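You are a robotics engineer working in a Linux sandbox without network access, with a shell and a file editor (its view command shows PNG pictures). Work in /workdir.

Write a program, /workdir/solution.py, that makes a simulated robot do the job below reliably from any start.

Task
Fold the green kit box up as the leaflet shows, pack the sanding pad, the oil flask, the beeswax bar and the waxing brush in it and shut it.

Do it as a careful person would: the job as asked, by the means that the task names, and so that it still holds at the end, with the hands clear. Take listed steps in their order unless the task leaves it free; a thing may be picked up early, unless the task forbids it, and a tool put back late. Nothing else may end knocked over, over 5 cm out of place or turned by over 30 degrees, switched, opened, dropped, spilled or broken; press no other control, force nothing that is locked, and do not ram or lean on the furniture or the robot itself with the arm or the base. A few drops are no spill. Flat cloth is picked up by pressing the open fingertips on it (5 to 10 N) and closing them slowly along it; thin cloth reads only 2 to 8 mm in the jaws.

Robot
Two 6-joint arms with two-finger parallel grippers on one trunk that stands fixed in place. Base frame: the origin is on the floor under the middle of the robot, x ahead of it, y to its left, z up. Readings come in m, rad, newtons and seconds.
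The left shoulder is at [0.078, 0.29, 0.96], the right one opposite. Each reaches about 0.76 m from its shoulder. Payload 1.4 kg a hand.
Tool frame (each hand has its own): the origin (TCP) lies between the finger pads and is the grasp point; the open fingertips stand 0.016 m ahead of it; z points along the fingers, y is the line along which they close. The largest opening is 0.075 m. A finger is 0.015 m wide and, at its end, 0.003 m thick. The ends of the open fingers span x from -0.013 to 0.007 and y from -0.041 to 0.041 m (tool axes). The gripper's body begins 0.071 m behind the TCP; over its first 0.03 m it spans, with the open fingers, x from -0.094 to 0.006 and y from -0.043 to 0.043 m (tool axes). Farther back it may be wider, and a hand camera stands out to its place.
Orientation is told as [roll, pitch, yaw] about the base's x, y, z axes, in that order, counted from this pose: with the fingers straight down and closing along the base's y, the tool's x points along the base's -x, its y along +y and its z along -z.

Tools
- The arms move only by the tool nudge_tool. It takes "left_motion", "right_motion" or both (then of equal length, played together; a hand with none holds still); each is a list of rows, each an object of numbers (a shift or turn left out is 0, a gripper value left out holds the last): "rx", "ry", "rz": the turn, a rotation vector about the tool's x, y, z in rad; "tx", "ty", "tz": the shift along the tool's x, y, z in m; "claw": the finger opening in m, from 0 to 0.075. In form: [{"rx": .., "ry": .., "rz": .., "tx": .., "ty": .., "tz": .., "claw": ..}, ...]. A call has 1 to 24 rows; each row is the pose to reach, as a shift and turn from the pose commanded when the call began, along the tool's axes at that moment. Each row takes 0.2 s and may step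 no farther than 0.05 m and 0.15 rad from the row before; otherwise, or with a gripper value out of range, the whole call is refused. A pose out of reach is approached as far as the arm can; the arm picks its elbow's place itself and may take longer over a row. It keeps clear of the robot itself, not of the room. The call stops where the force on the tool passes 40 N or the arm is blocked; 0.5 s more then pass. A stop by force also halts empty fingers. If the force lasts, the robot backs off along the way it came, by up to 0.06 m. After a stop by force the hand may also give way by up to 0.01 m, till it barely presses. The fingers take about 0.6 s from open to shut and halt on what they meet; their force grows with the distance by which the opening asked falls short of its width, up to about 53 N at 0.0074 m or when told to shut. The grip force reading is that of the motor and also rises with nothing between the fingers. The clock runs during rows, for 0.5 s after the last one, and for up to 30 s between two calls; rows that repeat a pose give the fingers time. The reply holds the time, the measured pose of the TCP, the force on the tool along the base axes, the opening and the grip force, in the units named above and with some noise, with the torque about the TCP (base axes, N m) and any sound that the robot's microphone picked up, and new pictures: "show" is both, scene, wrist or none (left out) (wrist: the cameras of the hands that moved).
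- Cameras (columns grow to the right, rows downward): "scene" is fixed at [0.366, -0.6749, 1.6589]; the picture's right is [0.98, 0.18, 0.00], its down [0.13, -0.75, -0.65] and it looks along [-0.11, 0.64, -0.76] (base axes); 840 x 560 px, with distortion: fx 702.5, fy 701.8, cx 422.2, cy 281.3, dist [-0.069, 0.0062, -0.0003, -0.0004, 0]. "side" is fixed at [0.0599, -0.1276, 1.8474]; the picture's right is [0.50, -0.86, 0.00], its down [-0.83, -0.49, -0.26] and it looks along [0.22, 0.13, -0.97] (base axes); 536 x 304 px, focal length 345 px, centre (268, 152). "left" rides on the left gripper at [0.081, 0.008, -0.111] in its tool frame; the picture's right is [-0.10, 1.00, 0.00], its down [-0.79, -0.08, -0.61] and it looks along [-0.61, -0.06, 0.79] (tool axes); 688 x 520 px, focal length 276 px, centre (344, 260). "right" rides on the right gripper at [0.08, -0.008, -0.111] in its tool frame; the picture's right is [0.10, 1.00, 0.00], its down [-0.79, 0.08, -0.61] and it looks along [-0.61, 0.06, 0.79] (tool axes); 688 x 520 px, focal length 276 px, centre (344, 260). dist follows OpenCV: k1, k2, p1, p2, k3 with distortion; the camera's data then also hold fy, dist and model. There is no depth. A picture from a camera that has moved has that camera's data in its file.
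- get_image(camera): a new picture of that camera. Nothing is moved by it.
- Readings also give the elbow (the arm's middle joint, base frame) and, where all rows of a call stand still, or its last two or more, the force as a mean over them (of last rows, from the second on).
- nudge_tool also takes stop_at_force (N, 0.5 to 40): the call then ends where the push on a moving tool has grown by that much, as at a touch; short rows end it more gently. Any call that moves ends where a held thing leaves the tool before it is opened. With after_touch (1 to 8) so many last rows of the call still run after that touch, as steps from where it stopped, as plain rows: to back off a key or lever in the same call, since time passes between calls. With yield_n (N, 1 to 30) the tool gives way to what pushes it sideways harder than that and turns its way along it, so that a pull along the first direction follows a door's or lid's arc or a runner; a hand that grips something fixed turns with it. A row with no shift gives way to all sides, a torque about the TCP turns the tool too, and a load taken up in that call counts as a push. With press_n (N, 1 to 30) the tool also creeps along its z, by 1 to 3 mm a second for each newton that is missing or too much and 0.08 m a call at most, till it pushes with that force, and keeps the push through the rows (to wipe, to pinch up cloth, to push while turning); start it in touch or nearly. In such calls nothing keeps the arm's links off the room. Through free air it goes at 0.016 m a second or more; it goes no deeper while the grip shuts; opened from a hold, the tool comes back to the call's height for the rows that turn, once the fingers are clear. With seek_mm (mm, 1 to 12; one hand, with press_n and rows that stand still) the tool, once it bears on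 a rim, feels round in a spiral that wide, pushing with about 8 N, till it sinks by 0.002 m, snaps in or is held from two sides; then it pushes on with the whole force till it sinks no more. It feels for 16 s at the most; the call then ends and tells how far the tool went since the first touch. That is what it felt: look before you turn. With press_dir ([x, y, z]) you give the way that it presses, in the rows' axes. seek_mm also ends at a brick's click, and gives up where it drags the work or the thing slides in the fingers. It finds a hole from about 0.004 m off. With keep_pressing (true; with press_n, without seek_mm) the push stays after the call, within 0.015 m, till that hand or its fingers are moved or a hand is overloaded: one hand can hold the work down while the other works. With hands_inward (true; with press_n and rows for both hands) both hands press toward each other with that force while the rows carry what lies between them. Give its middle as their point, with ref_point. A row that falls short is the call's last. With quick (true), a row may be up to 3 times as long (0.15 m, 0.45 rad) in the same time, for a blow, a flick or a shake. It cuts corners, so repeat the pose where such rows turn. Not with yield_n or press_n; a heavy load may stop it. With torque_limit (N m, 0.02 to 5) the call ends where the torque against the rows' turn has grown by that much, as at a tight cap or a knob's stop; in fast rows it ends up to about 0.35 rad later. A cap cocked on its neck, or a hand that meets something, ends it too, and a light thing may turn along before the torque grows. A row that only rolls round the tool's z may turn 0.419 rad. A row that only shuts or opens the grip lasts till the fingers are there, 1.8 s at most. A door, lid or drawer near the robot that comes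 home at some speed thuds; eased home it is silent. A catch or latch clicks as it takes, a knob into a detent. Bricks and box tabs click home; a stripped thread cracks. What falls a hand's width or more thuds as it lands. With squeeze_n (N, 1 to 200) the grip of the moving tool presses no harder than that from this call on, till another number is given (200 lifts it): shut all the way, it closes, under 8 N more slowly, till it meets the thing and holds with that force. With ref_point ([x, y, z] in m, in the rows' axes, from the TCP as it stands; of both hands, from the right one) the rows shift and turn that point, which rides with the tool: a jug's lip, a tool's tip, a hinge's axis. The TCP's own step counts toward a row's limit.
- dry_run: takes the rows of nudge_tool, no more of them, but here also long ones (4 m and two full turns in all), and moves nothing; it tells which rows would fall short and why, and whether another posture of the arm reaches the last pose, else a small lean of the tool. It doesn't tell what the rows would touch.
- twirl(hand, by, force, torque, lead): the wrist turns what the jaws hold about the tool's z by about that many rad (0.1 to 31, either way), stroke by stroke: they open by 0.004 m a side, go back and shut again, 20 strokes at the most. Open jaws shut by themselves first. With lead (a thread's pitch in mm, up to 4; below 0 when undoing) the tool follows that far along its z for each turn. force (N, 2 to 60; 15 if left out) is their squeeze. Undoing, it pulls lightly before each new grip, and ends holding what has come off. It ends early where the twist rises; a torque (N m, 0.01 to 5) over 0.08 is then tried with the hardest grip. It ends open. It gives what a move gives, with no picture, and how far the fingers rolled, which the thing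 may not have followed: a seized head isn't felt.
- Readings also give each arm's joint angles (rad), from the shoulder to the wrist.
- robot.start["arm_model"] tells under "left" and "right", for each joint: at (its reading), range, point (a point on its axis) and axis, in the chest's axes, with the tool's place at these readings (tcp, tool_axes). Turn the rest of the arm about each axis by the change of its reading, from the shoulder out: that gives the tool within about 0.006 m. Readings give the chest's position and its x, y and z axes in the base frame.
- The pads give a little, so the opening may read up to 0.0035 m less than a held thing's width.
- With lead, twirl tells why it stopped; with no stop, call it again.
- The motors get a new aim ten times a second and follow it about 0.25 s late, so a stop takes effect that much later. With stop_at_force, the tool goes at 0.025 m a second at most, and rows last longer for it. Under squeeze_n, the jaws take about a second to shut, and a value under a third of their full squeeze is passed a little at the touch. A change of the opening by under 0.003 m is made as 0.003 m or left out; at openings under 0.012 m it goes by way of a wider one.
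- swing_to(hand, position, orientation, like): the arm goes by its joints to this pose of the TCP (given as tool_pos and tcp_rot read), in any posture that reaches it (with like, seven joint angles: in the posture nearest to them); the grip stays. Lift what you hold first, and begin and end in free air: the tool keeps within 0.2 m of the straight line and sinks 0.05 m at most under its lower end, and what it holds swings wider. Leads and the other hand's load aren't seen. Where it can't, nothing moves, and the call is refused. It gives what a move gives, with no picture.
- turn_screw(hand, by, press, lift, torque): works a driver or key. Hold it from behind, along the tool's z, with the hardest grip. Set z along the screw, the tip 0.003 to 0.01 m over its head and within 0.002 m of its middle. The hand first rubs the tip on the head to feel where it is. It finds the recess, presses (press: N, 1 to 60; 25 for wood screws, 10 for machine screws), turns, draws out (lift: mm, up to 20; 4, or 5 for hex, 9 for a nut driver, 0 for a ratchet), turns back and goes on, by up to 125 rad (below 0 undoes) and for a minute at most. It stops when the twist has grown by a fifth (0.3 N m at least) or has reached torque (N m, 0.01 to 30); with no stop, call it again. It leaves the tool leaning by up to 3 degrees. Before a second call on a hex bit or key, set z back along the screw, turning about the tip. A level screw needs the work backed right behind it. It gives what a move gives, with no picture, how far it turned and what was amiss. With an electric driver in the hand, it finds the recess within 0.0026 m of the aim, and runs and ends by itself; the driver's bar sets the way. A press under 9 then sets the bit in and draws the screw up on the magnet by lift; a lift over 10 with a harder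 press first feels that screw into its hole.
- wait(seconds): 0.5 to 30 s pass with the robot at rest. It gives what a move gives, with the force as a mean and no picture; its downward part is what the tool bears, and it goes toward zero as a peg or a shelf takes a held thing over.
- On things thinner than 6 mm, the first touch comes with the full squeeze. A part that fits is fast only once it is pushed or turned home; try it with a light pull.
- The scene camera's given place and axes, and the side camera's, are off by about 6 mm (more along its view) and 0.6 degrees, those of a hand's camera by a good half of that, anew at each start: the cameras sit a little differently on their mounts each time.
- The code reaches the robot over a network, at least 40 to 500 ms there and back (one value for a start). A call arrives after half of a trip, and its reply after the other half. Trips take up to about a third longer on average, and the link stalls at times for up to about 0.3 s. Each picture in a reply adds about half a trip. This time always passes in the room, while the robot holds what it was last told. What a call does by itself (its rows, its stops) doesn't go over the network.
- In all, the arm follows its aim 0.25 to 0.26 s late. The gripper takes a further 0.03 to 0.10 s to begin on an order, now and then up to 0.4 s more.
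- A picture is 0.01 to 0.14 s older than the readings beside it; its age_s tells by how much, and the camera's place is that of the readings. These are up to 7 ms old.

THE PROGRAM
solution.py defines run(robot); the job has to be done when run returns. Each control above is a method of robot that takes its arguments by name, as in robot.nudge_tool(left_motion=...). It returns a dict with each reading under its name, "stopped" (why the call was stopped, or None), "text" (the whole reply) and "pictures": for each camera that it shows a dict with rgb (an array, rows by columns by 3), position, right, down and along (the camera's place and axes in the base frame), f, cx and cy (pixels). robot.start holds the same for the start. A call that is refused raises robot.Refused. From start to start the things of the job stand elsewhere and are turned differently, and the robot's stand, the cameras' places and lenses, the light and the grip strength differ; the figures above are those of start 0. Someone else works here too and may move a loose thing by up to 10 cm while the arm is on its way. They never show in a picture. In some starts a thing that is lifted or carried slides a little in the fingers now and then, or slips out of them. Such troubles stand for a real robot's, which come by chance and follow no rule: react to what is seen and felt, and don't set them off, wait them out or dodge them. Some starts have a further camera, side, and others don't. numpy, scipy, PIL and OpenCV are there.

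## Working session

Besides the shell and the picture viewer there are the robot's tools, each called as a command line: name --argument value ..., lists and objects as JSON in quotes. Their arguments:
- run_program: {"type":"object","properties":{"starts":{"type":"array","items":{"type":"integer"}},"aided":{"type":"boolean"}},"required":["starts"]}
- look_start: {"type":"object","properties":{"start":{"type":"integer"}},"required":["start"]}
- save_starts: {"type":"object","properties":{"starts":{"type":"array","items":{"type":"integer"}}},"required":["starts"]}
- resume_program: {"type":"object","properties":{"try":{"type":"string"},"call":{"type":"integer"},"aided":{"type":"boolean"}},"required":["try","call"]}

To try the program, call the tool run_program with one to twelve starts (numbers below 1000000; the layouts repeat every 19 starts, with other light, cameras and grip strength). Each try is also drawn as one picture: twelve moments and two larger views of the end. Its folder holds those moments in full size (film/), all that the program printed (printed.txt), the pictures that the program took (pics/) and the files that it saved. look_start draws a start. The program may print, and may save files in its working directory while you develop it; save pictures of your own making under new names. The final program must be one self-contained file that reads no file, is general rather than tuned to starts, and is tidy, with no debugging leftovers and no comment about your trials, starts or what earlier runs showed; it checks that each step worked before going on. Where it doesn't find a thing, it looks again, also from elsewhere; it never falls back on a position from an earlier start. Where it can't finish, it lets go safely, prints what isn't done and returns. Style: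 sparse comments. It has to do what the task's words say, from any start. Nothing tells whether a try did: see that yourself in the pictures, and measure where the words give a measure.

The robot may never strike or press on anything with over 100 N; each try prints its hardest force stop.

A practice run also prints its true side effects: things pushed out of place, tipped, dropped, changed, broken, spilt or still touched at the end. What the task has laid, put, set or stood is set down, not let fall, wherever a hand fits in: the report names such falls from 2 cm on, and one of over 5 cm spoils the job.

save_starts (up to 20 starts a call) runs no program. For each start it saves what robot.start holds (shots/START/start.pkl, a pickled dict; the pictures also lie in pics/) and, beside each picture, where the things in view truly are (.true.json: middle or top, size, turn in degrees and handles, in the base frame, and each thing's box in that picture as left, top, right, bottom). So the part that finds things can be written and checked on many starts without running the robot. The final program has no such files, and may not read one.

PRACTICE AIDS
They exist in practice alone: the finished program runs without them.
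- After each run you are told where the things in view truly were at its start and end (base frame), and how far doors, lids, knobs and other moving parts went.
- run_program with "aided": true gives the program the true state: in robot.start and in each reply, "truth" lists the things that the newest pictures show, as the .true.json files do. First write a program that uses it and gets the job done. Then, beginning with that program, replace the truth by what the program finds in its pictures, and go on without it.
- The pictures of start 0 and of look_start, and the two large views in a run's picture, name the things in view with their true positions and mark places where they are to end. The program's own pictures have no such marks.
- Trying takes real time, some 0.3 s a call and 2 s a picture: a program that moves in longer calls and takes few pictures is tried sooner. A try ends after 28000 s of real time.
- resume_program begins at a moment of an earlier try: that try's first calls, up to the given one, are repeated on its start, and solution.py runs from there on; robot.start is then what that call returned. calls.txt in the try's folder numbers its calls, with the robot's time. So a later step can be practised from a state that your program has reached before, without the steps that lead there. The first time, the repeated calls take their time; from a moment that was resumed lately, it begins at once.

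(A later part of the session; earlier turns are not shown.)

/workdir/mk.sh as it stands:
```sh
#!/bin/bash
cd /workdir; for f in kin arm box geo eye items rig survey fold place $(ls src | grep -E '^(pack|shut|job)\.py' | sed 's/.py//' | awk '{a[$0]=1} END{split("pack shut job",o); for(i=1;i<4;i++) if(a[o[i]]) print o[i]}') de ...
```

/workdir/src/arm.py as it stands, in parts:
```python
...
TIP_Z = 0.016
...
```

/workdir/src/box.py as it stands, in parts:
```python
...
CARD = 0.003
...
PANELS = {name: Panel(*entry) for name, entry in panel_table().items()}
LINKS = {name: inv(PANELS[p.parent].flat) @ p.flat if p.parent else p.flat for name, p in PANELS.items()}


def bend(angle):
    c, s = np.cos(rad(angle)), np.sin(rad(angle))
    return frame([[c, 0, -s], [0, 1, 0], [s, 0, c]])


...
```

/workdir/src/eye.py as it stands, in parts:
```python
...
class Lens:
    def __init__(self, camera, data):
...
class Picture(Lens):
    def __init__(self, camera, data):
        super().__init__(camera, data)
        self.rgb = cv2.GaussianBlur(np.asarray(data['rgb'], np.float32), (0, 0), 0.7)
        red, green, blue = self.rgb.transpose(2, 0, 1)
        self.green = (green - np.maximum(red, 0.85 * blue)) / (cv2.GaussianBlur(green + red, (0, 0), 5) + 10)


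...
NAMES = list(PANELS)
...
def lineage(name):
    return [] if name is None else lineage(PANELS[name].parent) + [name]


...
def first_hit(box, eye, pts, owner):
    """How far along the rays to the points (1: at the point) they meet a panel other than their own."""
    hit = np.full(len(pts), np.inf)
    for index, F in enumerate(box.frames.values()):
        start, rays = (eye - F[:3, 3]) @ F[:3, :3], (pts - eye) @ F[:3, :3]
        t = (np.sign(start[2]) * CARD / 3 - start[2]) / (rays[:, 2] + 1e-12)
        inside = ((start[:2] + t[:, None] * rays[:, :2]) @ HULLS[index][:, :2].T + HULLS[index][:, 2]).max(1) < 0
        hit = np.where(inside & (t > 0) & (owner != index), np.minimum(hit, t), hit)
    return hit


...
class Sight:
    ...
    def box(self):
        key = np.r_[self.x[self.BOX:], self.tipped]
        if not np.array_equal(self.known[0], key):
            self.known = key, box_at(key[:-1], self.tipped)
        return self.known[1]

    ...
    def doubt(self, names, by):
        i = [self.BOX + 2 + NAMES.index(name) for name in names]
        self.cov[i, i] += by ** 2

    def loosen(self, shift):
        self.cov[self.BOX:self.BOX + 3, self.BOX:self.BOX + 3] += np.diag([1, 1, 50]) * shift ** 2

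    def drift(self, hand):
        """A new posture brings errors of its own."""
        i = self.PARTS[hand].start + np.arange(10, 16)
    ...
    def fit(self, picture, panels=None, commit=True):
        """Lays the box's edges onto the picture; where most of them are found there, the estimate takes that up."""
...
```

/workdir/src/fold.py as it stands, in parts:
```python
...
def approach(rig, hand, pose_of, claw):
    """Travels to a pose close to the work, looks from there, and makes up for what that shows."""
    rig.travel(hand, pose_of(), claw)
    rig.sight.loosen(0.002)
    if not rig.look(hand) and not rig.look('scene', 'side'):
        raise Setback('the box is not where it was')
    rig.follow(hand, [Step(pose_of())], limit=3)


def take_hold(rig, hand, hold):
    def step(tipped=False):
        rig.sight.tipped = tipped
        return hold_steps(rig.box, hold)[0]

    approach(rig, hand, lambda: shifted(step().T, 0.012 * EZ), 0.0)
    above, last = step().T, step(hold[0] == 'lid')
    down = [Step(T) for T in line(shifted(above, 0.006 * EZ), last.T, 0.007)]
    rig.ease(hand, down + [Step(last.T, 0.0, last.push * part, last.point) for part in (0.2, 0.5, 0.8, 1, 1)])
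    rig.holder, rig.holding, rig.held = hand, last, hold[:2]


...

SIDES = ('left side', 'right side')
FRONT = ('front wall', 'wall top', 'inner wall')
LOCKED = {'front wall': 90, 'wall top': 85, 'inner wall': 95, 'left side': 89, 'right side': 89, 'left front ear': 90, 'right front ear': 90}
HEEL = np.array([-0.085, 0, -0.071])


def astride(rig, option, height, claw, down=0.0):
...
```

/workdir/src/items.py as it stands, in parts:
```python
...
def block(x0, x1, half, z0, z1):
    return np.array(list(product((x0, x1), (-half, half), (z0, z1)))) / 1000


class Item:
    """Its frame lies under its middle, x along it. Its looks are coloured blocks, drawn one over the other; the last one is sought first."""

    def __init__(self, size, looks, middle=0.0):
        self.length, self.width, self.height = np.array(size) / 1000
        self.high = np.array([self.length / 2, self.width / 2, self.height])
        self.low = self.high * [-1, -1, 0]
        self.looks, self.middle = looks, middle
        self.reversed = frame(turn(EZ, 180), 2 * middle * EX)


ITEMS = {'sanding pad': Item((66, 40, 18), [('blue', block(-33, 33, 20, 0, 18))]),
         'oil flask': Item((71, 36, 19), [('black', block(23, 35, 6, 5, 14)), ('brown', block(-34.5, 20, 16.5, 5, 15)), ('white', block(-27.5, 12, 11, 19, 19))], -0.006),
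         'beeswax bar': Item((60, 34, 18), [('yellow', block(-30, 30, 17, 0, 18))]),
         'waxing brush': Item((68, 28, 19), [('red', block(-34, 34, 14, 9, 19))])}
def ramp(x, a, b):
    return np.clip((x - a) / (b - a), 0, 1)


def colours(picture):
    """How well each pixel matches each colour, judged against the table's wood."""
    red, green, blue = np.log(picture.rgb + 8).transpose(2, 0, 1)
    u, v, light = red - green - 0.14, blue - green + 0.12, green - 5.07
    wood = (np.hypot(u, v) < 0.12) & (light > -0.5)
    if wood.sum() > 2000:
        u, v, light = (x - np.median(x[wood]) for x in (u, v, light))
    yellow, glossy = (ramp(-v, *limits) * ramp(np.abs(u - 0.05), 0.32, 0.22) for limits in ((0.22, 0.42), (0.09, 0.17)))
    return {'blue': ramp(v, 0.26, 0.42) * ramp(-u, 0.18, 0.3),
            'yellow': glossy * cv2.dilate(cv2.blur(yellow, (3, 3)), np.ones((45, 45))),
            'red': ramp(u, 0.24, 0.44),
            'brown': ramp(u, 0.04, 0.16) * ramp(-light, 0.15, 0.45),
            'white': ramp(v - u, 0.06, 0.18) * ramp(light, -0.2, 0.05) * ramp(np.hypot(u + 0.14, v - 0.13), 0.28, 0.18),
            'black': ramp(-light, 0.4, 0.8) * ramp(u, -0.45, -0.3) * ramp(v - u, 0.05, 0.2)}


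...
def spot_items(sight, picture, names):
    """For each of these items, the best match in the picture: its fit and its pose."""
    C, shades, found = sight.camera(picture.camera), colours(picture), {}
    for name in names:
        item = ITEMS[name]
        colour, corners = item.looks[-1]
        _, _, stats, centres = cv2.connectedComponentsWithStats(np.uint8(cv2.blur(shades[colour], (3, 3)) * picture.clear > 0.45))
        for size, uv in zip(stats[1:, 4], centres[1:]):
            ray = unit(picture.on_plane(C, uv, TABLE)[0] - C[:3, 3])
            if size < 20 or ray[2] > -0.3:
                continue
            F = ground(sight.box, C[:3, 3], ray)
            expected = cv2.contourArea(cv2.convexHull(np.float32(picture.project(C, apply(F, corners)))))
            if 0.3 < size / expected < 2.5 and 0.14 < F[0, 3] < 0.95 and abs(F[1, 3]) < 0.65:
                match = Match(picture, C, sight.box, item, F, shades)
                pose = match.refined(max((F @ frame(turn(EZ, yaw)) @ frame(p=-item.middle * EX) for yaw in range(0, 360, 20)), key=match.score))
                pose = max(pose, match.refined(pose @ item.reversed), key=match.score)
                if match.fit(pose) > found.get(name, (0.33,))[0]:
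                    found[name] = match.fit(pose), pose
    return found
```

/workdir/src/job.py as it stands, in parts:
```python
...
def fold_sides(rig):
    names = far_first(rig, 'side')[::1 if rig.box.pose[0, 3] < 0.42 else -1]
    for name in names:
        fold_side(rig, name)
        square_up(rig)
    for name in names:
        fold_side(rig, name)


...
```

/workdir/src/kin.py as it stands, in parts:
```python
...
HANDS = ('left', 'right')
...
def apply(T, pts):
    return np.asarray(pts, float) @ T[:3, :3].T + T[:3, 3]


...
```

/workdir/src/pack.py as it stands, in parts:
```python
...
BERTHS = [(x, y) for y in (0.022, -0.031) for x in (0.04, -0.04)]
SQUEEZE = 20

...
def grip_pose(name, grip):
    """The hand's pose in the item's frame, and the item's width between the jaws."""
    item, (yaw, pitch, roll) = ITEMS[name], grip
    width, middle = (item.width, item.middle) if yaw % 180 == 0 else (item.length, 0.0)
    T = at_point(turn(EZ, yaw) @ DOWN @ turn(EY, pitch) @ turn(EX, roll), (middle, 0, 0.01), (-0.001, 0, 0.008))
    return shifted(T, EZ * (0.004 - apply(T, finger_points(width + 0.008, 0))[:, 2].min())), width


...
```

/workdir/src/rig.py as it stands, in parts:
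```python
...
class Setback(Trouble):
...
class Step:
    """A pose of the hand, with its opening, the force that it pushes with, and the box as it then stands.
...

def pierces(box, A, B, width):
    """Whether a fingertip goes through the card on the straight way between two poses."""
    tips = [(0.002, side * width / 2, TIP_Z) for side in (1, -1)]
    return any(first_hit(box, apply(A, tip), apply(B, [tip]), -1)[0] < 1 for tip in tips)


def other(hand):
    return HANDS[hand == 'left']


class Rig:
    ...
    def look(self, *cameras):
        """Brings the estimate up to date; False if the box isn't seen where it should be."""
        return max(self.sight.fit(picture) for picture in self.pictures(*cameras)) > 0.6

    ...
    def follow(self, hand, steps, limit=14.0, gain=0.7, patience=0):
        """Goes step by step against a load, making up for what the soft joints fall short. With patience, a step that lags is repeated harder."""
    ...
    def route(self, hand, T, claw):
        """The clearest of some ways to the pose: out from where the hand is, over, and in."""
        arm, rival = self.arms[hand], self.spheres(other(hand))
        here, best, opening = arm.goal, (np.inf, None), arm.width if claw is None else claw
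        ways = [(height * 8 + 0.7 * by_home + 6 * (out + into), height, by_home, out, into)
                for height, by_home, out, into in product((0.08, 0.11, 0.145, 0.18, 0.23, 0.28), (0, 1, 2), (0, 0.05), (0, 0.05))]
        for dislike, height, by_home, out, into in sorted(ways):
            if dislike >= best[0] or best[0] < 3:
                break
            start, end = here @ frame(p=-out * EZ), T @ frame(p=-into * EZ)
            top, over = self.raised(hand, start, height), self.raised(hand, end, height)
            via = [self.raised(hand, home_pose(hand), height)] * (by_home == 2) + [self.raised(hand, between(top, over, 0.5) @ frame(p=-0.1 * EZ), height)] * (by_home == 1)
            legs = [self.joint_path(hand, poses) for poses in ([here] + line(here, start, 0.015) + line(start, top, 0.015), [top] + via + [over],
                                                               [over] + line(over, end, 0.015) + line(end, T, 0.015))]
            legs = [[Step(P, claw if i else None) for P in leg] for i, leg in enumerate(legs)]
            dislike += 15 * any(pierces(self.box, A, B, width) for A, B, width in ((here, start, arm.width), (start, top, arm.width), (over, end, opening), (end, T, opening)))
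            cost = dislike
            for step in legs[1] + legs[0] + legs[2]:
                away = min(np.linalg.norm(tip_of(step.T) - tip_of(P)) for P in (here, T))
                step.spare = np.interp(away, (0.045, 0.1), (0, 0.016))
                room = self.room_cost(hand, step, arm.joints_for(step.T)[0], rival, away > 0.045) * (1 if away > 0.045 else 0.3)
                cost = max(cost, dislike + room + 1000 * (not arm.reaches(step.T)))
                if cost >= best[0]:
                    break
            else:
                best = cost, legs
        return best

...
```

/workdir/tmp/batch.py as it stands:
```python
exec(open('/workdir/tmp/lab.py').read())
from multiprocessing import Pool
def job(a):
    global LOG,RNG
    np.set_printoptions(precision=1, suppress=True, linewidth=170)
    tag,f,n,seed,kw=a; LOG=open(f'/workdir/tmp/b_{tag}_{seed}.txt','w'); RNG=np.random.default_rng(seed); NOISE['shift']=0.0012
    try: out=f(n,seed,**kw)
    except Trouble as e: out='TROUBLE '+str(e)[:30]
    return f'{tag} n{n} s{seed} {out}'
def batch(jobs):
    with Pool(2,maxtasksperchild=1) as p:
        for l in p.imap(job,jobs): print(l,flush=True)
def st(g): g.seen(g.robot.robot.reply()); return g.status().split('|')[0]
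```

View /workdir/tmp/a.png

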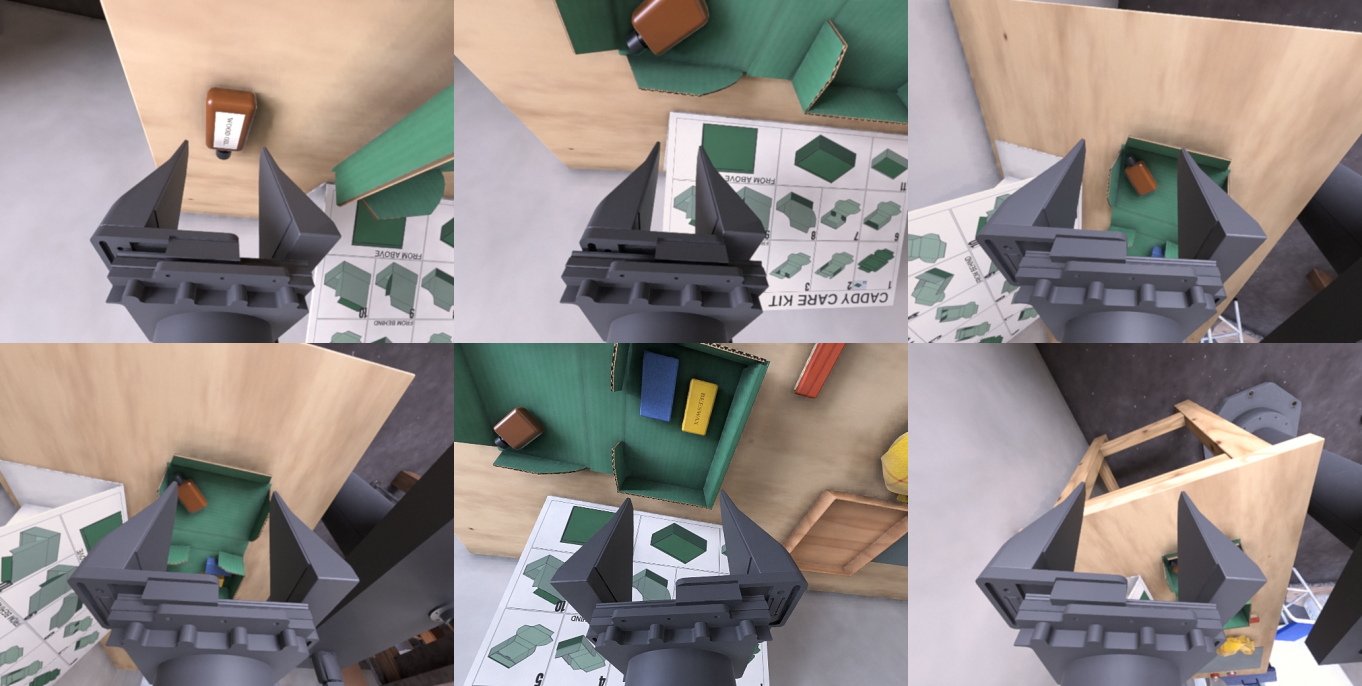

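```bash
cd /workdir && python3 -c "
import cv2,numpy as np
def s(n,pts):
    im=cv2.imread(f'runs/046_start43/pics/{n}.png')[...,::-1].astype(float)
    r,g,b=np.log(im+8).transpose(2,0,1); u,v,l=r-g-.14,b-g+.12,g-5.07
    wood=(np.hypot(u,v)<.12)&(l>-.5); u,v,l=(x-np.median(x[wood]) for x in (u,v,l))
    for k,(x,y) in pts.items():
        x,y=int(x*688/454),int(y*520/343); print(n,k,[round(float(np.median(a[y-2:y+3,x-2:x+3])),2) for a in (u,v,l)])
s('726_left',dict(flask=(520-454,428-343),brush=(822-454,368-343),brush2=(810-454,375-343),tray=(850-454,540-343),trayd=(825-454,520-343)))
s('719_right',dict(flask=(190,495-343)))
s('717_right',dict(flask=(1142-908,178)))
s('715_right',dict(flask=(672-454,20)))
s('704_right',dict(flask=(230,100),f2=(211,125)))
"; head -c 900 tmp/rl.py; ls tmp/*.py | tr '\n' ' '
```

```text
726_left flask [0.27, -0.14, -0.54]
726_left brush [0.63, -0.07, -0.67]
726_left brush2 [0.62, -0.1, -0.58]
726_left tray [0.13, -0.08, -0.09]
726_left trayd [0.18, -0.09, -0.45]
719_right flask [0.35, -0.32, -0.85]
717_right flask [0.35, -0.31, -0.84]
715_right flask [0.35, -0.31, -0.82]
704_right flask [0.37, -0.35, -0.78]
704_right f2 [0.34, -0.24, -0.69]
exec(open('/workdir/tmp/batch.py').read())
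def most(k): return (0.89*k+14.4)/0.54
def setup(seed,sides=(82,90),spread=.3,zerr=0.0015):
    n=(12,9,14,5)[seed%4]
    R=np.random.default_rng(seed); s=R.uniform(1-spread,1+spread,3); sd=R.uniform(*sides,2)
    r=sim.Sim(n,seed=seed,strength=dict(zip(FRONT,s)))
    r.d.qpos[:7]=np.r_[R.uniform(.385,.405),R.uniform(.12,.15),.7415,1,0,0,0]
    for k in ITEMS: r.d.qpos[r.m.jnt_qposadr[r.m.body(k).jntadr[0]]+1]-=0.1
    w=np.clip(0.45+1.2*(s[2]-s[1]),0.1,0.8)
    r.preset({'left side':most(sd[0]),'right side':most(sd[1]),'left front ear':155,'right front ear':155,'wall top':46*w,'inner wall':46*(1-w)}); g=DevRig(r); g.peek(); g.leaflet=frame(turn(EY,33),(sim.EDGE[n]+0.37,0.05,TABLE))
    for h in HANDS: g.travel(h,home_pose(h))
    g.arms['left'].x[15]+=R.normal(0,zerr)
    return r,g,f'{s.round(2).tolist()} {sd.round().tolist()}'
def contacts(r,tmp/astr.py tmp/avg.py tmp/b1.py tmp/b2.py tmp/b3.py tmp/batch.py tmp/blk.py tmp/blk2.py tmp/bp.py tmp/bp2.py tmp/cal.py tmp/cover.py tmp/cover2.py tmp/dry.py tmp/e.py tmp/e1.py tmp/e2.py tmp/e3.py tmp/ed.py tmp/err.py tmp/fake.py tmp/fs.py tmp/g2.py tmp/gap.py tmp/geo.py tmp/gr.py tmp/hand.py tmp/ins.py tmp/it0.py tmp/it1.py tmp/it2.py tmp/it3.py tmp/it4.py tmp/it5.py tmp/iv.py tmp/iv2.py tmp/l0.py tmp/l1.py tmp/lab.py tmp/lay.py tmp/lay2.py tmp/lf.py tmp/lid.py tmp/map.py tmp/miss.py tmp/off.py tmp/offcal.py tmp/pb.py tmp/pc.py tmp/pics.py tmp/pk.py tmp/ps.py tmp/pt.py tmp/r1.py tmp/r2.py tmp/rec.py tmp/rect.py tmp/rf.py tmp/rl.py tmp/s1.py tmp/s2.py tmp/s3.py tmp/s4.py tmp/s5.py tmp/scan.py tmp/show.py tmp/t.py tmp/t1.py tmp/tips.py tmp/top.py tmp/v0.py tmp/v1.py tmp/v2.py 
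```

```bash
cd /workdir && cat > tmp/e1.py <<'EOF'
import sys; sys.path.insert(0,'tmp'); from ed import *
sub('items','''    def __init__(self, size, looks, middle=0.0):''','''    def __init__(self, size, looks, middle=0.0, underside=None):''')
sub('items','''self.looks, self.middle = looks, middle''','''self.looks, self.middle, self.underside = looks, middle, underside''')
sub('items','''('white', block(-27.5, 12, 11, 19, 19))], -0.006),''','''('white', block(-27.5, 12, 11, 19, 19))], -0.006,
                           Item((71, 36, 19), [('black', block(23, 35, 6, 5, 14)), ('amber', block(-34.5, 20, 16.5, 5, 17))], -0.006)),''')
sub('items','''            'white': ramp''','''            'amber': ramp(u, 0.14, 0.24) * ramp(u, 0.58, 0.48) * ramp(-light, 0.3, 0.5) * ramp(-v, 0.03, 0.12),
            'white': ramp''')
sub('items','''    for name in names:
        item = ITEMS[name]
        colour''','''    for name, item in [(name, ITEMS[name]) for name in names] + [(name, ITEMS[name].underside) for name in names if ITEMS[name].underside]:
        colour''')
sub('items','''                if match.fit(pose) > found.get(name, (0.33,))[0]:''','''                if match.fit(pose) > max(found.get(name, (0,))[0], 0.33 if item is ITEMS[name] else 0.5):''')
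sub('pack','SQUEEZE = 20','SQUEEZE = 28')
sub('pack','EZ * (0.004 - apply(T, finger_points','EZ * (0.003 - apply(T, finger_points')
sub('eye','''    def loosen(self, shift):
''','''    def loosen(self, shift):
        """Allows for the box having shifted by about so much, and its raised panels having stirred."""
        angles = self.box.angles
        self.doubt([name for name in NAMES if any(angles[link] > 5 for link in lineage(name))], min(3, 400 * shift))
''')
sub('fold','''    if not rig.look(hand) and not rig.look('scene', 'side'):
        raise Setback('the box is not where it was')''','''    if not rig.look(hand):
        rig.sight.loosen(0.005)
        if not rig.look('scene', 'side'):
            raise Setback('the box is not where it was')
        rig.look(hand)''')
sub('rig','''    tips = [(0.002, side * width / 2, TIP_Z) for side in (1, -1)]
    return any(first_hit(box, apply(A, tip), apply(B, [tip]), -1)[0] < 1 for tip in tips)''','''    tips = [(0.002, side * width / 2, z) for side in (1, -1) for z in (TIP_Z, -0.01, -0.04)]
    return first_hit(box, apply(A, tips), apply(B, tips), -1).min() < 1''')
sub('rig',"Whether a fingertip goes through","Whether a finger goes through")
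sub('eye','''        t = (np.sign(start[2]) * CARD / 3 - start[2]) / (rays[:, 2] + 1e-12)
        inside = ((start[:2] + t[:, None]''','''        t = (np.sign(start[..., 2]) * CARD / 3 - start[..., 2]) / (rays[:, 2] + 1e-12)
        inside = ((start[..., :2] + t[:, None]''')
sub('rig','''            dislike += 15 * any(pierces(self.box, A, B, width) for A, B, width in ((here, start, arm.width), (start, top, arm.width), (over, end, opening), (end, T, opening)))
''','''            path = [here] + [step.T for leg in legs for step in leg]
            dislike += 15 * (pierces(self.box, path[:len(legs[0]) + 1], arm.width) or pierces(self.box, path[len(legs[0]):], opening))
''')
cut('rig','def pierces(box, A, B, width):','def other(hand):','''def pierces(box, poses, width):
    """Whether a finger goes through the card on its way along the poses."""
    tips = np.array([apply(T, [(0.002, side * width / 2, z) for side in (1, -1) for z in (TIP_Z, -0.01, -0.04)]) for T in poses])
    return first_hit(box, tips[:-1].reshape(-1, 3), tips[1:].reshape(-1, 3), -1).min() < 1


''')
EOF
python3 tmp/e1.py; sed -n 150,366p src/eye.py
```

```text
    for F, solid in zip(box.frames.values(), SOLIDS):
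        pts = apply(F, solid)
        if ((pts - C[:3, 3]) @ C[:3, 2]).min() > 0.01:
            cv2.fillConvexPoly(mask, cv2.convexHull(np.int32(8 * picture.project(C, pts))), 1, shift=3)
    return cv2.mean(picture.greenness, mask)[0] * cv2.countNonZero(mask) * picture.pixel ** 2


def edge_slopes(picture, C, box, pts, across, owner, tipped):
    """How the edges shift in the picture with the camera's pose, the box's pose and its folds."""
    q = (pts - C[:3, 3]) @ C[:3, :3]
    own = np.c_[across, -(across * q[:, :2]).sum(1) / q[:, 2]] * picture.focal[0] / q[:, 2:]
    world = own @ C[:3, :3].T
    F = np.array(list(box.frames.values()))[1:]
    folds = -np.einsum('nhi,hi->nh', np.cross(pts[:, None] - F[:, :3, 3], world[:, None]), F[:, :3, 1]) * (CARRIES[owner] * 1 - tipped * (np.array(NAMES[1:]) == 'back wall')) * rad(1)
    return np.c_[np.cross(own, q), -own, world[:, :2], np.cross(pts - box.pose[:3, 3], world)[:, 2], folds]


def fingertip(picture, uv):
    """The pixel of a fingertip that stands out against the green near uv, or None."""
    zoom, half = 4, 16
    grid = np.stack(np.meshgrid(*2 * [np.arange(-half, half, 1 / zoom)]), -1) + uv
    green = sample(picture.green, grid)
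    around = np.median(green[:6 * zoom])
    count, parts = cv2.connectedComponents(np.uint8(green < (around + np.percentile(green[-3 * zoom:], 10)) / 2))
    if around < GREEN or count != 2 or not parts[-1].any() or parts[0].any() or parts[:half * zoom, [0, -1]].any():
        return None
    top = parts.any(1).argmax()
    return np.array([grid[top:top + 2 * zoom][parts[top:top + 2 * zoom] > 0][:, 0].mean(), grid[top, 0, 1]])


def twist(v):
    return frame(expm(v[:3]), v[3:6])


def box_at(v, tipped):
    """Tipped: the lid lies on the table, and what the back wall's crease has kept lifts the tray."""
    pose, angles = frame(expm(EZ * v[2]), (v[0], v[1], TABLE)), dict(zip(NAMES, np.r_[0, v[3:]]))
    return Box(pose @ LINKS['back wall'] @ bend(-angles['back wall'] * tipped) @ inv(LINKS['back wall']), angles)


class Sight:
    """One running estimate of both arms' calibration, the fixed cameras' mounts, and the box's pose and folds."""
    PARTS = {'left': slice(0, 22), 'right': slice(22, 44), 'scene': slice(44, 50), 'side': slice(50, 56)}
    BOX = 56
    tipped = False

    def __init__(self, arms, pictures):
        self.arms = arms
        self.mounts = {name: cam_pose(data) for name, data in pictures.items() if name not in HANDS}
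        self.lenses = {hand: Lens(hand, pictures[hand]) for hand in HANDS}
        self.x = np.r_[PRIOR_MEAN, PRIOR_MEAN, np.zeros(12 + 2 + len(NAMES))]
        self.cov = np.diag(np.r_[PRIOR_SD, PRIOR_SD, ([0.008] * 3 + [0.006, 0.006, 0.012]) * 2, 0.02, 0.02, 0.06, np.full(len(NAMES) - 1, 0.1)] ** 2)
        self.known = None, None
        for hand in HANDS:
            arms[hand].x = self.x[self.PARTS[hand]]

    @property
    def box(self):
        key = np.r_[self.x[self.BOX:], self.tipped]
        if not np.array_equal(self.known[0], key):
            self.known = key, box_at(key[:-1], self.tipped)
        return self.known[1]

    def expect(self, angles, doubt=3.0):
        for name, angle in angles.items():
            i = self.BOX + 2 + NAMES.index(name)
            self.x[i], self.cov[i], self.cov[:, i] = angle, 0, 0
            self.cov[i, i] = doubt ** 2

    def doubt(self, names, by):
        i = [self.BOX + 2 + NAMES.index(name) for name in names]
        self.cov[i, i] += by ** 2

    def loosen(self, shift):
        """Allows for the box having shifted by about so much, and its raised panels having stirred."""
        angles = self.box.angles
        self.doubt([name for name in NAMES if any(angles[link] > 5 for link in lineage(name))], min(3, 400 * shift))
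        self.cov[self.BOX:self.BOX + 3, self.BOX:self.BOX + 3] += np.diag([1, 1, 50]) * shift ** 2

    def drift(self, hand):
        """A new posture brings errors of its own."""
        i = self.PARTS[hand].start + np.arange(10, 16)
        self.cov[i, i] += np.repeat([0.0006, 0.0005], 3) ** 2

    def camera(self, name, x=None):
        x = (self.x if x is None else x)[self.PARTS[name]]
        if name not in HANDS:
            return self.mounts[name] @ twist(x)
        arm = self.arms[name]
        return arm.true_pose(arm.q, arm.lag, x) @ arm.camera_mount(x)

    def slopes(self, name, measure):
        base = measure(self.x)
        out = np.zeros((len(base), len(self.x)))
        for i in np.arange(len(self.x))[self.PARTS[name]]:
            out[:, i] = (measure(self.x + 1e-5 * (np.arange(len(self.x)) == i)) - base) / 1e-5
        return out

    def prepare(self, name, data):
        picture, C = Picture(name, data), self.camera(name)
        for hand, arm in self.arms.items():
            spheres = arm_spheres(hand, arm.pose, arm.width, arm.q)
            picture.hide(C, spheres[SETBACK < 0.1] if hand == name else spheres, 0.005 if hand == name else 0.015)
        picture.greenness = np.clip(2 * picture.green / GREEN - 1, -1, 1) * picture.clear
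        picture.pose, picture.pixel = C, np.linalg.norm(self.box.pose[:3, 3] - C[:3, 3]) / picture.focal[0]
        picture.shake = 0.4 + 0.4 * np.linalg.norm(self.arms[name].strain) if name in HANDS else 0.05
        return picture

    def see_fingers(self, picture):
        arm = self.arms[picture.camera]
        for side in (1, -1) if arm.width > 0.03 else (0,) if arm.width < 0.001 else ():
            def pixel(x):
                return picture.project(arm.camera_mount(x[self.PARTS[arm.hand]]), [APEX + [0, side * (arm.width / 2 + APEX_Y), 0]])[0]
            uv = fingertip(picture, pixel(self.x))
            if uv is not None:
                H, miss = self.slopes(arm.hand, pixel), uv - pixel(self.x)
                weight = np.linalg.inv(H @ self.cov @ H.T + np.eye(2))
                if miss @ weight @ miss < 14:
                    self.x += self.cov @ H.T @ weight @ miss
                    self.cov -= self.cov @ H.T @ weight @ H @ self.cov

    def fit(self, picture, panels=None, commit=True):
        """Lays the box's edges onto the picture; where most of them are found there, the estimate takes that up."""
        C0 = self.camera(picture.camera)

        def offset(x):
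            D = inv(C0) @ self.camera(picture.camera, x)
            return np.r_[logm(D[:3, :3]), D[:3, 3]]
        H = np.vstack([self.slopes(picture.camera, offset), np.eye(len(self.x))[self.BOX:]])
        prior = H @ self.cov @ H.T
        prior[:6, :6] += np.diag(np.repeat([0.004, 0.001], 3) * picture.shake) ** 2
        z, info = np.zeros(len(H)), np.linalg.inv(prior)
        for scale in 3 * 0.62 ** np.arange(8):
            C, box = C0 @ twist(z), box_at(self.x[self.BOX:] + z[6:], self.tipped)
            pts, uv, across, owner = visible_edges(picture, C, box, panels)
            if len(pts) < 15:
                return 0.0
            J = edge_slopes(picture, C, box, pts, across, owner, self.tipped)
            reach = np.clip(scale * np.sqrt(((J @ prior) * J).sum(1)), 3, 60)
            miss = find_edges(picture, uv, across, reach)
            ok = np.isfinite(miss)
            noise = 1.0 + 0.0005 * picture.focal[0] / ((pts[ok] - C[:3, 3]) @ C[:3, 2])
            goal = miss[ok] + J[ok] @ z
            for width in (0.6, 0.3, 0.2):
                weight = 1 / (noise ** 2 + (0.3 * reach[ok]) ** 2) / (1 + ((goal - J[ok] @ z) / (width * reach[ok] + 0.5 * noise)) ** 2) ** 2
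                cov = np.linalg.inv(info + (J[ok].T * weight) @ J[ok])
                z = cov @ (J[ok].T * weight) @ goal
        found = (np.abs(goal - J[ok] @ z) < noise).sum() / len(pts)
        picture.view = inv(box_at(self.x[self.BOX:] + z[6:], self.tipped).pose) @ C0 @ twist(z)
        if found > 0.6 and commit:
            gain = self.cov @ H.T @ info
            self.x += gain @ z
            self.cov -= gain @ (prior - cov) @ gain.T
            self.cov = (self.cov + self.cov.T) / 2
        return found

    def aligned(self, pictures, names):
        """The pictures in which the box is found by the panels that these folds don't move."""
        still = [name for name in NAMES if not set(names) & set(lineage(name))]
        return [picture for picture in pictures if self.fit(picture, still, commit=False) > 0.6]

    def decide(self, pictures, guesses):
        """Takes up the guess at some folds that the pictures bear out best, and tells by how much it beats any that is unlike it."""
        box = self.box
        angles = np.array([list(guess.values()) for guess in guesses])
        scores = np.array([sum(support(picture, box.folded(guess)) for picture in pictures) for guess in guesses])
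        best = np.argmax(scores - np.minimum(2, np.abs(angles - [box.angles[name] for name in guesses[0]]).sum(1) / 15))
        self.expect(guesses[best], 2.5)
        return scores[best] - scores[np.abs((angles - angles[best]).sum(1)) > 10].max()

    def match_outline(self, pictures, guesses):
        """Takes up the guess at some folds, and the pose near by, with which the box covers the green in the pictures best."""
        angles, start = self.box.angles, self.x[self.BOX:self.BOX + 3].copy()

        def score(pose, guess):
            box = Box(frame(expm(EZ * pose[2]), (*pose[:2], TABLE)), {**angles, **guess})
            return sum(coverage(picture, box) for picture in pictures) - 0.2 * np.linalg.norm((pose - start)[:2]) ** 2

        def settled(guess, pose, scales):
            best = score(pose, guess)
            for scale in scales:
                for step in np.vstack([np.eye(3), -np.eye(3)]) * [0.001, 0.001, 0.007] * scale:
                    while (trial := score(pose + step, guess)) > best:
                        best, pose = trial, pose + step
            return best, guess, pose

        ranked = sorted(guesses, key=lambda guess: -score(start, guess))
        _, guess, pose = max((settled(guess, start, (20, 8)) for guess in ranked[:4] + guesses[::-5]), key=lambda trial: trial[0])
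        ranked = sorted(guesses, key=lambda guess: -score(pose, guess))
        _, guess, pose = max((settled(guess, pose, (4, 4, 1.5)) for guess in ranked[:4]), key=lambda trial: trial[0])
        self.x[self.BOX:self.BOX + 3] = pose
        self.expect(guess, 4)
        self.loosen(0.004)

    def locate(self, pictures):
        """Searches the whole table for the box, folded as it is thought to be."""
        cell, pad = 0.005, 70
        xs, ys = np.arange(-pad, 110 + pad) * cell + 0.15, np.arange(-pad, 170 + pad) * cell - 0.3
        box = self.box.moved(np.eye(4))
        pts = np.vstack([apply(box.frames[name], [(x, y, 0) for x in np.arange(p.low[0] + 0.004, p.high[0], 0.02) for y in np.arange(p.low[1] + 0.004, p.high[1], 0.02)
                                                 if within(p.outline, (x, y))]) for name, p in PANELS.items()])
        level = np.round(pts[:, 2] / 0.015).astype(int)
        layers = {}
        for k in set(level):
            grid = np.stack(np.meshgrid(xs, ys, [TABLE + CARD + 0.015 * k], indexing='ij'), -1).reshape(-1, 3)
            votes = [sample(np.clip(picture.green / GREEN - 1, -1, 0.5) * picture.clear, picture.project(C, grid)) * (0.4 if picture.camera in HANDS else 1)
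                     for picture, C in pictures]
            layers[k] = sum(votes).reshape(len(xs), len(ys))
        best = (-np.inf,)
        for yaw in rad(np.arange(0, 360, 3)):
            cells = np.round(pts @ expm(EZ * yaw).T / cell).astype(int) + pad
            score = sum(layers[k][i:i + 110, j:j + 170] for k, (i, j, _) in zip(level, cells))
            i, j = np.unravel_index(score.argmax(), score.shape)
            best = max(best, (score[i, j], xs[pad + i], ys[pad + j], yaw))
        self.x[self.BOX:self.BOX + 3] = best[1:]
        self.loosen(0.012)
```

```bash
cd /workdir && cat > tmp/t.py <<'EOF'
import re,glob,numpy as np
for d in sorted(glob.glob('runs/046_*')):
    prev=None; out=[]; st='-'; n=0
    for l in open(d+'/log.txt'):
        if l.startswith('MARK'): st=l.split()[1][:4]
        m=re.search(r'pose \[\s*(-?[\d.]+)\s+(-?[\d.]+)\s*\]',l)
        if 'look' in l and 'scene' not in l: n+=1
        if not m: continue
        p=np.array([float(m[1]),float(m[2])])
        if 'look scene side' in l and prev is not None and st!='-':
            out.append(f"{st}:{prevfit}({(p-prev)[0]:.0f},{(p-prev)[1]:.0f})")
        f=re.search(r'look \w+ (\d\.\d+)',l); prevfit=f[1][1:] if f else ''
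        prev=p
    print(d[-2:],n,' '.join(out))
EOF
python3 tmp/t.py; sed -n 100,150p src/eye.py
```

```text
41 59 pack:.00(-1,1) pack:.24(1,2) pack:.00(1,-5)
42 50 back:.34(1,-2) fold:(-0,6) pack:.38(-1,-4) pack:.51(0,-2) pack:.54(1,-1) pack:.26(3,-1) pack:.52(0,-2)
43 43 back:.33(1,0) fold:(2,-0)
44 56 peel:.00(-1,0) back:.41(0,1) back:.24(-1,2) pack:.55(0,1) pack:.55(1,0) pack:.58(0,0)
46 46 back:.56(1,-0) back:.30(-1,-0) fold:(0,1)
47 46 back:.42(1,-3)
49 55 back:.56(0,1) fold:(-0,1) pack:.42(0,0) pack:.56(-1,-1)
50 57 back:.26(1,-3) wing:.60(0,0) fold:(1,-1) fold:(0,0) pack:.56(-0,1) pack:.54(0,0) pack:.00(0,0) pack:.00(0,0)
51 54 pack:.57(-2,-0) pack:.00(-0,-0) pack:.00(-2,-1)
52 43 back:.34(2,-3)
53 45 back:.29(0,0) back:.28(0,0)
56 45 


def visible_edges(picture, C, box, panels=None):
    """Where green card should end in the picture: the points, their pixels, the outward directions there, and their panels."""
    pick = np.isin(EDGE_PANEL, [NAMES.index(name) for name in panels or NAMES])
    owner, eye = EDGE_PANEL[pick], C[:3, 3]
    F = np.array(list(box.frames.values()))[owner]
    pts = np.einsum('nij,nj->ni', F[:, :3, :3], EDGE_AT[pick]) + F[:, :3, 3]
    out = np.einsum('nij,nj->ni', F[:, :3, :3], EDGE_OUT[pick])
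    face = F[:, :3, 2] * np.sign(((eye - pts) * F[:, :3, 2]).sum(1))[:, None]
    pts += face * CARD / 2
    uv = picture.project(C, pts)
    along = picture.project(C, pts + 0.001 * np.cross(out, face)) - uv
    across = np.c_[along[:, 1], -along[:, 0]] / (np.linalg.norm(along, axis=1)[:, None] + 1e-9)
    per_mm = ((picture.project(C, pts + 0.001 * out) - uv) * across).sum(1)
    across *= np.sign(per_mm)[:, None]
    cut = ((picture.project(C, pts - CARD * face) - uv) * across).sum(1)
    step = out * np.minimum(0.002 / (np.abs(per_mm) + 1e-9), 0.01)[:, None]
    seen = (first_hit(box, eye, pts - step, owner) > 1) & (np.abs(per_mm) > 0.2) & (np.linalg.norm(along, axis=1) > 0.15)
    seen &= (first_hit(box, eye, pts + step, owner) > np.where(cut > 1.3, 1, 99)) & ((pts - eye) @ C[:3, 2] > 0.03)
    seen &= (sample(picture.clear, uv + 4 * across) > 0.99) & (sample(picture.clear, uv - 4 * across) > 0.99)
    return pts[seen], uv[seen], across[seen], owner[seen]


def find_edges(picture, uv, across, reach):
    """The offset from each pixel, within its reach, at which the green ends; NaN where it doesn't."""
    offsets = np.arange(-int(np.max(reach, initial=0)) - 2.5, int(np.max(reach, initial=0)) + 3, 0.5)
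    at = uv[:, None] + offsets[:, None] * across[:, None]
    green = sample(picture.green, at)
    drop = (green[:, :-4] - green[:, 4:]) * (green[:, :-4] > GREEN / 2) * (green[:, 4:] < 0.7 * green[:, :-4]) * (sample(picture.clear, at[:, 4:]) > 0.99)
    share = np.abs(offsets[2:-2]) / (np.reshape(reach, (-1, 1)) + 0.5)
    best = np.clip((np.minimum(drop, 0.12 + 0.1 * drop) * (1 - 0.5 * share) * (share <= 1)).argmax(1), 3, len(offsets) - 8)
    rows = np.arange(len(uv))[:, None]
    peak = (green[:, :-4] - green[:, 4:])[rows, best[:, None] + np.arange(-3, 4)].clip(1e-3) ** 3
    offset = offsets[2:-2][best] + peak @ np.arange(-1.5, 2, 0.5) / peak.sum(1)
    return np.where(drop[rows[:, 0], best] > 0.05, offset, np.nan)


def support(picture, box):
    """By how much the picture bears out a box of this shape."""
    C = box.pose @ picture.view
    pts, uv, across, _ = visible_edges(picture, C, box)
    spread = 0.7 + 0.0015 * picture.focal[0] / ((pts - C[:3, 3]) @ C[:3, 2])
    miss = find_edges(picture, uv, across, 2 * spread + 1)
    return (np.nan_to_num(np.exp(-0.5 * (miss / spread) ** 2)) - 0.35).sum()


def coverage(picture, box):
    """The green area that the box's shape takes up in the picture, less the area that it takes up without green."""
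    C, mask = picture.pose, np.zeros(picture.green.shape, np.uint8)
    for F, solid in zip(box.frames.values(), SOLIDS):
```

```bash
cd /workdir && cat > tmp/e1.py <<'EOF'
import sys; sys.path.insert(0,'tmp'); from ed import *
cut('fold','''    rig.sight.loosen(0.002)
    if not rig.look(hand):''','def take_hold','''    for shift, cameras in ((0.002, [hand]), (0.001, ['scene', 'side']), (0.008, ['scene', 'side', hand])):
        rig.sight.loosen(shift)
        if rig.look(*cameras):
            return rig.follow(hand, [Step(pose_of())], limit=3)
    raise Setback('the box is not where it was')


''')
sub('eye',"if any(angles[link] > 5 for link in lineage(name))], min(3, 400 * shift))","if name not in LOCKED and any(angles[link] > 5 for link in lineage(name))], min(3, 400 * shift))")
sub('eye',"and its raised panels having stirred","and its loose panels having stirred")
sub('eye',"if name in HANDS else 0.05","if name in HANDS else 0.05 + 0.4 * (self.box.angles['front wall'] > 45)")
cut('fold',"SIDES = ('left side', 'right side')","HEEL = ","")
sub('box',"def bend(angle):","""SIDES = ('left side', 'right side')
FRONT = ('front wall', 'wall top', 'inner wall')
LOCKED = {'front wall': 90, 'wall top': 85, 'inner wall': 95, 'left side': 89, 'right side': 89, 'left front ear': 90, 'right front ear': 90}


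def bend(angle):""")
sub('box',"for name, p in PANELS.items()}\n\n\nSIDES","for name, p in PANELS.items()}\nSIDES")
EOF
python3 tmp/e1.py; ./mk.sh p1; cat tmp/batch.py; sed -n 1,189p sim.py | cut -c1-260 | grep -n "mass\|friction\|def " | head -50; ls tmp/cov_*_packed.pkl | wc -l
```

```text
exec(open('/workdir/tmp/lab.py').read())
from multiprocessing import Pool
def job(a):
    global LOG,RNG
    np.set_printoptions(precision=1, suppress=True, linewidth=170)
    tag,f,n,seed,kw=a; LOG=open(f'/workdir/tmp/b_{tag}_{seed}.txt','w'); RNG=np.random.default_rng(seed); NOISE['shift']=0.0012
    try: out=f(n,seed,**kw)
    except Trouble as e: out='TROUBLE '+str(e)[:30]
    return f'{tag} n{n} s{seed} {out}'
def batch(jobs):
    with Pool(2,maxtasksperchild=1) as p:
        for l in p.imap(job,jobs): print(l,flush=True)
def st(g): g.seen(g.robot.robot.reply()); return g.status().split('|')[0]
6:def rect(x0, x1, y0, y1): return [(x0, y0), (x1, y0), (x1, y1), (x0, y1)]
7:def mir(p, s): return [(s * x, y) for x, y in p]
25:def kept(th): return (np.maximum(0.56 * (th - rad(12)), 0.65 * th - rad(14.4)) - 0.11 * th) / 0.89
26:def layout(n):
33:def build(n, P):
35:    def mesh(v): meshes.append(f'<mesh name="m{len(meshes)}" vertex="{F(v)}"/>'); return f'type="mesh" mesh="m{len(meshes) - 1}"'
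36:    def panel(name):
42:        s = f'<geom name="{name}" {g} mass="{area * 0.55}" friction="{P["card"]}" contype="1" conaffinity="7"/>'
49:        w += f'<body name="{k}" pos="{F(x["centre"][:2])} {0.74 + v[2] / 2000}" euler="0 0 {x["yaw"]}"><freejoint/><geom name="{k}" type="box" size="{F(np.array(v) / 2000)}" mass="0.035" friction="0.5" contype="1" conaffinity="7"/></body>'
52:        c = f'contype="{2 << i}" conaffinity="{1 + (4 >> i)}" friction="{P["finger"]}"'
53:        J = lambda j, ax: f'<joint name="{h}{j}" axis="{ax}" armature="0.03" damping="{K[j] / 14}" frictionloss="{FR[j]}" solimpfriction="0.9999 0.9999 0.001" solreffriction="0.004 1" range="{deg(Q_LOW[j]) - 3} {deg(Q_HIGH[j]) + 3}"/>'
58:                fing += f'<geom name="{h} finger{s}_{A[0]}" {mesh([(x / 1000, s * y / 1000, z / 1000) for z, bk, t in (A, B) for x in (7, bk) for y in (0, t)])} mass="0.02" {c}/>'
61:        w += f'''<body pos="{F(BASES[h])}" gravcomp="1">{J(0, "0 0 1")}<geom size=".04" mass=".2" contype="0" conaffinity="0"/>
62:<body pos="0.02 0 0" gravcomp="1">{J(1, "0 1 0")}<geom name="{h} upper" type="capsule" fromto="0 0 0 0 0 {UPPER}" size=".035" mass="1.4" {c}/>
63:<body pos="0 0 {UPPER}" gravcomp="1">{J(2, "0 1 0")}<geom name="{h} fore" type="capsule" fromto="0 0 0 {F(fe)}" size=".035" mass="1" {c}/>
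64:<body pos="{F(fe)}" gravcomp="1">{J(3, "0 1 0")}<geom name="{h} wrist" size=".042" mass=".45" {c}/><geom name="{h} motor" type="cylinder" fromto="-0.085 0 {WRIST} -0.035 0 {WRIST}" size=".032" mass=".3" {c}/>
65:<body pos="0 0 {WRIST}" gravcomp="1">{J(4, "1 0 0")}<geom size=".03" mass=".3" contype="0" conaffinity="0"/>
66:<body gravcomp="1">{J(5, "0 0 1")}<geom name="{h} tube" type="cylinder" fromto="0 0 -0.03 0 0 0.066" size=".029" mass=".4" {c}/>
67:<body name="{h}" pos="{F(TOOL_OFFSET)}" gravcomp="1"><geom name="{h} body" type="box" pos="-0.044 0 -0.086" size=".05 .043 .015" mass=".2" {c}/>
68:<geom name="{h} stalk" type="box" pos="0.03 0 -0.123" size=".045 .006 .006" mass=".01" {c}/><geom name="{h} camera" type="box" pos="0.087 0 -0.12" euler="0 -38 0" size=".013 .021 .012" mass=".03" {c}/>{fing}</body></body></body></body></body></body></body>'''
74:<worldbody><geom name="table" type="box" pos="{xe + .3} 0.2 0.72" size=".3 .7 .02" friction="{P["table"]}" contype="1" conaffinity="7"/>
80:    def __init__(s, n, **P):
90:        m.dof_frictionloss[m.jnt_dofadr[s.jh]] = 0.11 * s.My; s.My *= 0.89
97:    def preset(s, most):
101:    def __getstate__(s): return s.__dict__
102:    def run(s, T):
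124:    def pose(s, name): b = s.d.body(name); return frame(b.xmat.reshape(3, 3), b.xpos)
125:    def reply(s):
136:    def nudge_tool(s, left_motion=None, right_motion=None, squeeze_n=None, **kw):
152:    def wait(s, seconds): s.run(seconds); return s.reply()
153:    def get_image(s, camera): s.frames.append(s.shot()); return dict(s.reply(), pictures={camera: {}})
154:    def shot(s):
157:    def solids(s):
170:    def draw(s, frames, views=((-60, 30),), size=300, span=0.42, centre=(0, -0.03, 0.06), cols=6, out='/workdir/tmp/a.png'):
19
```

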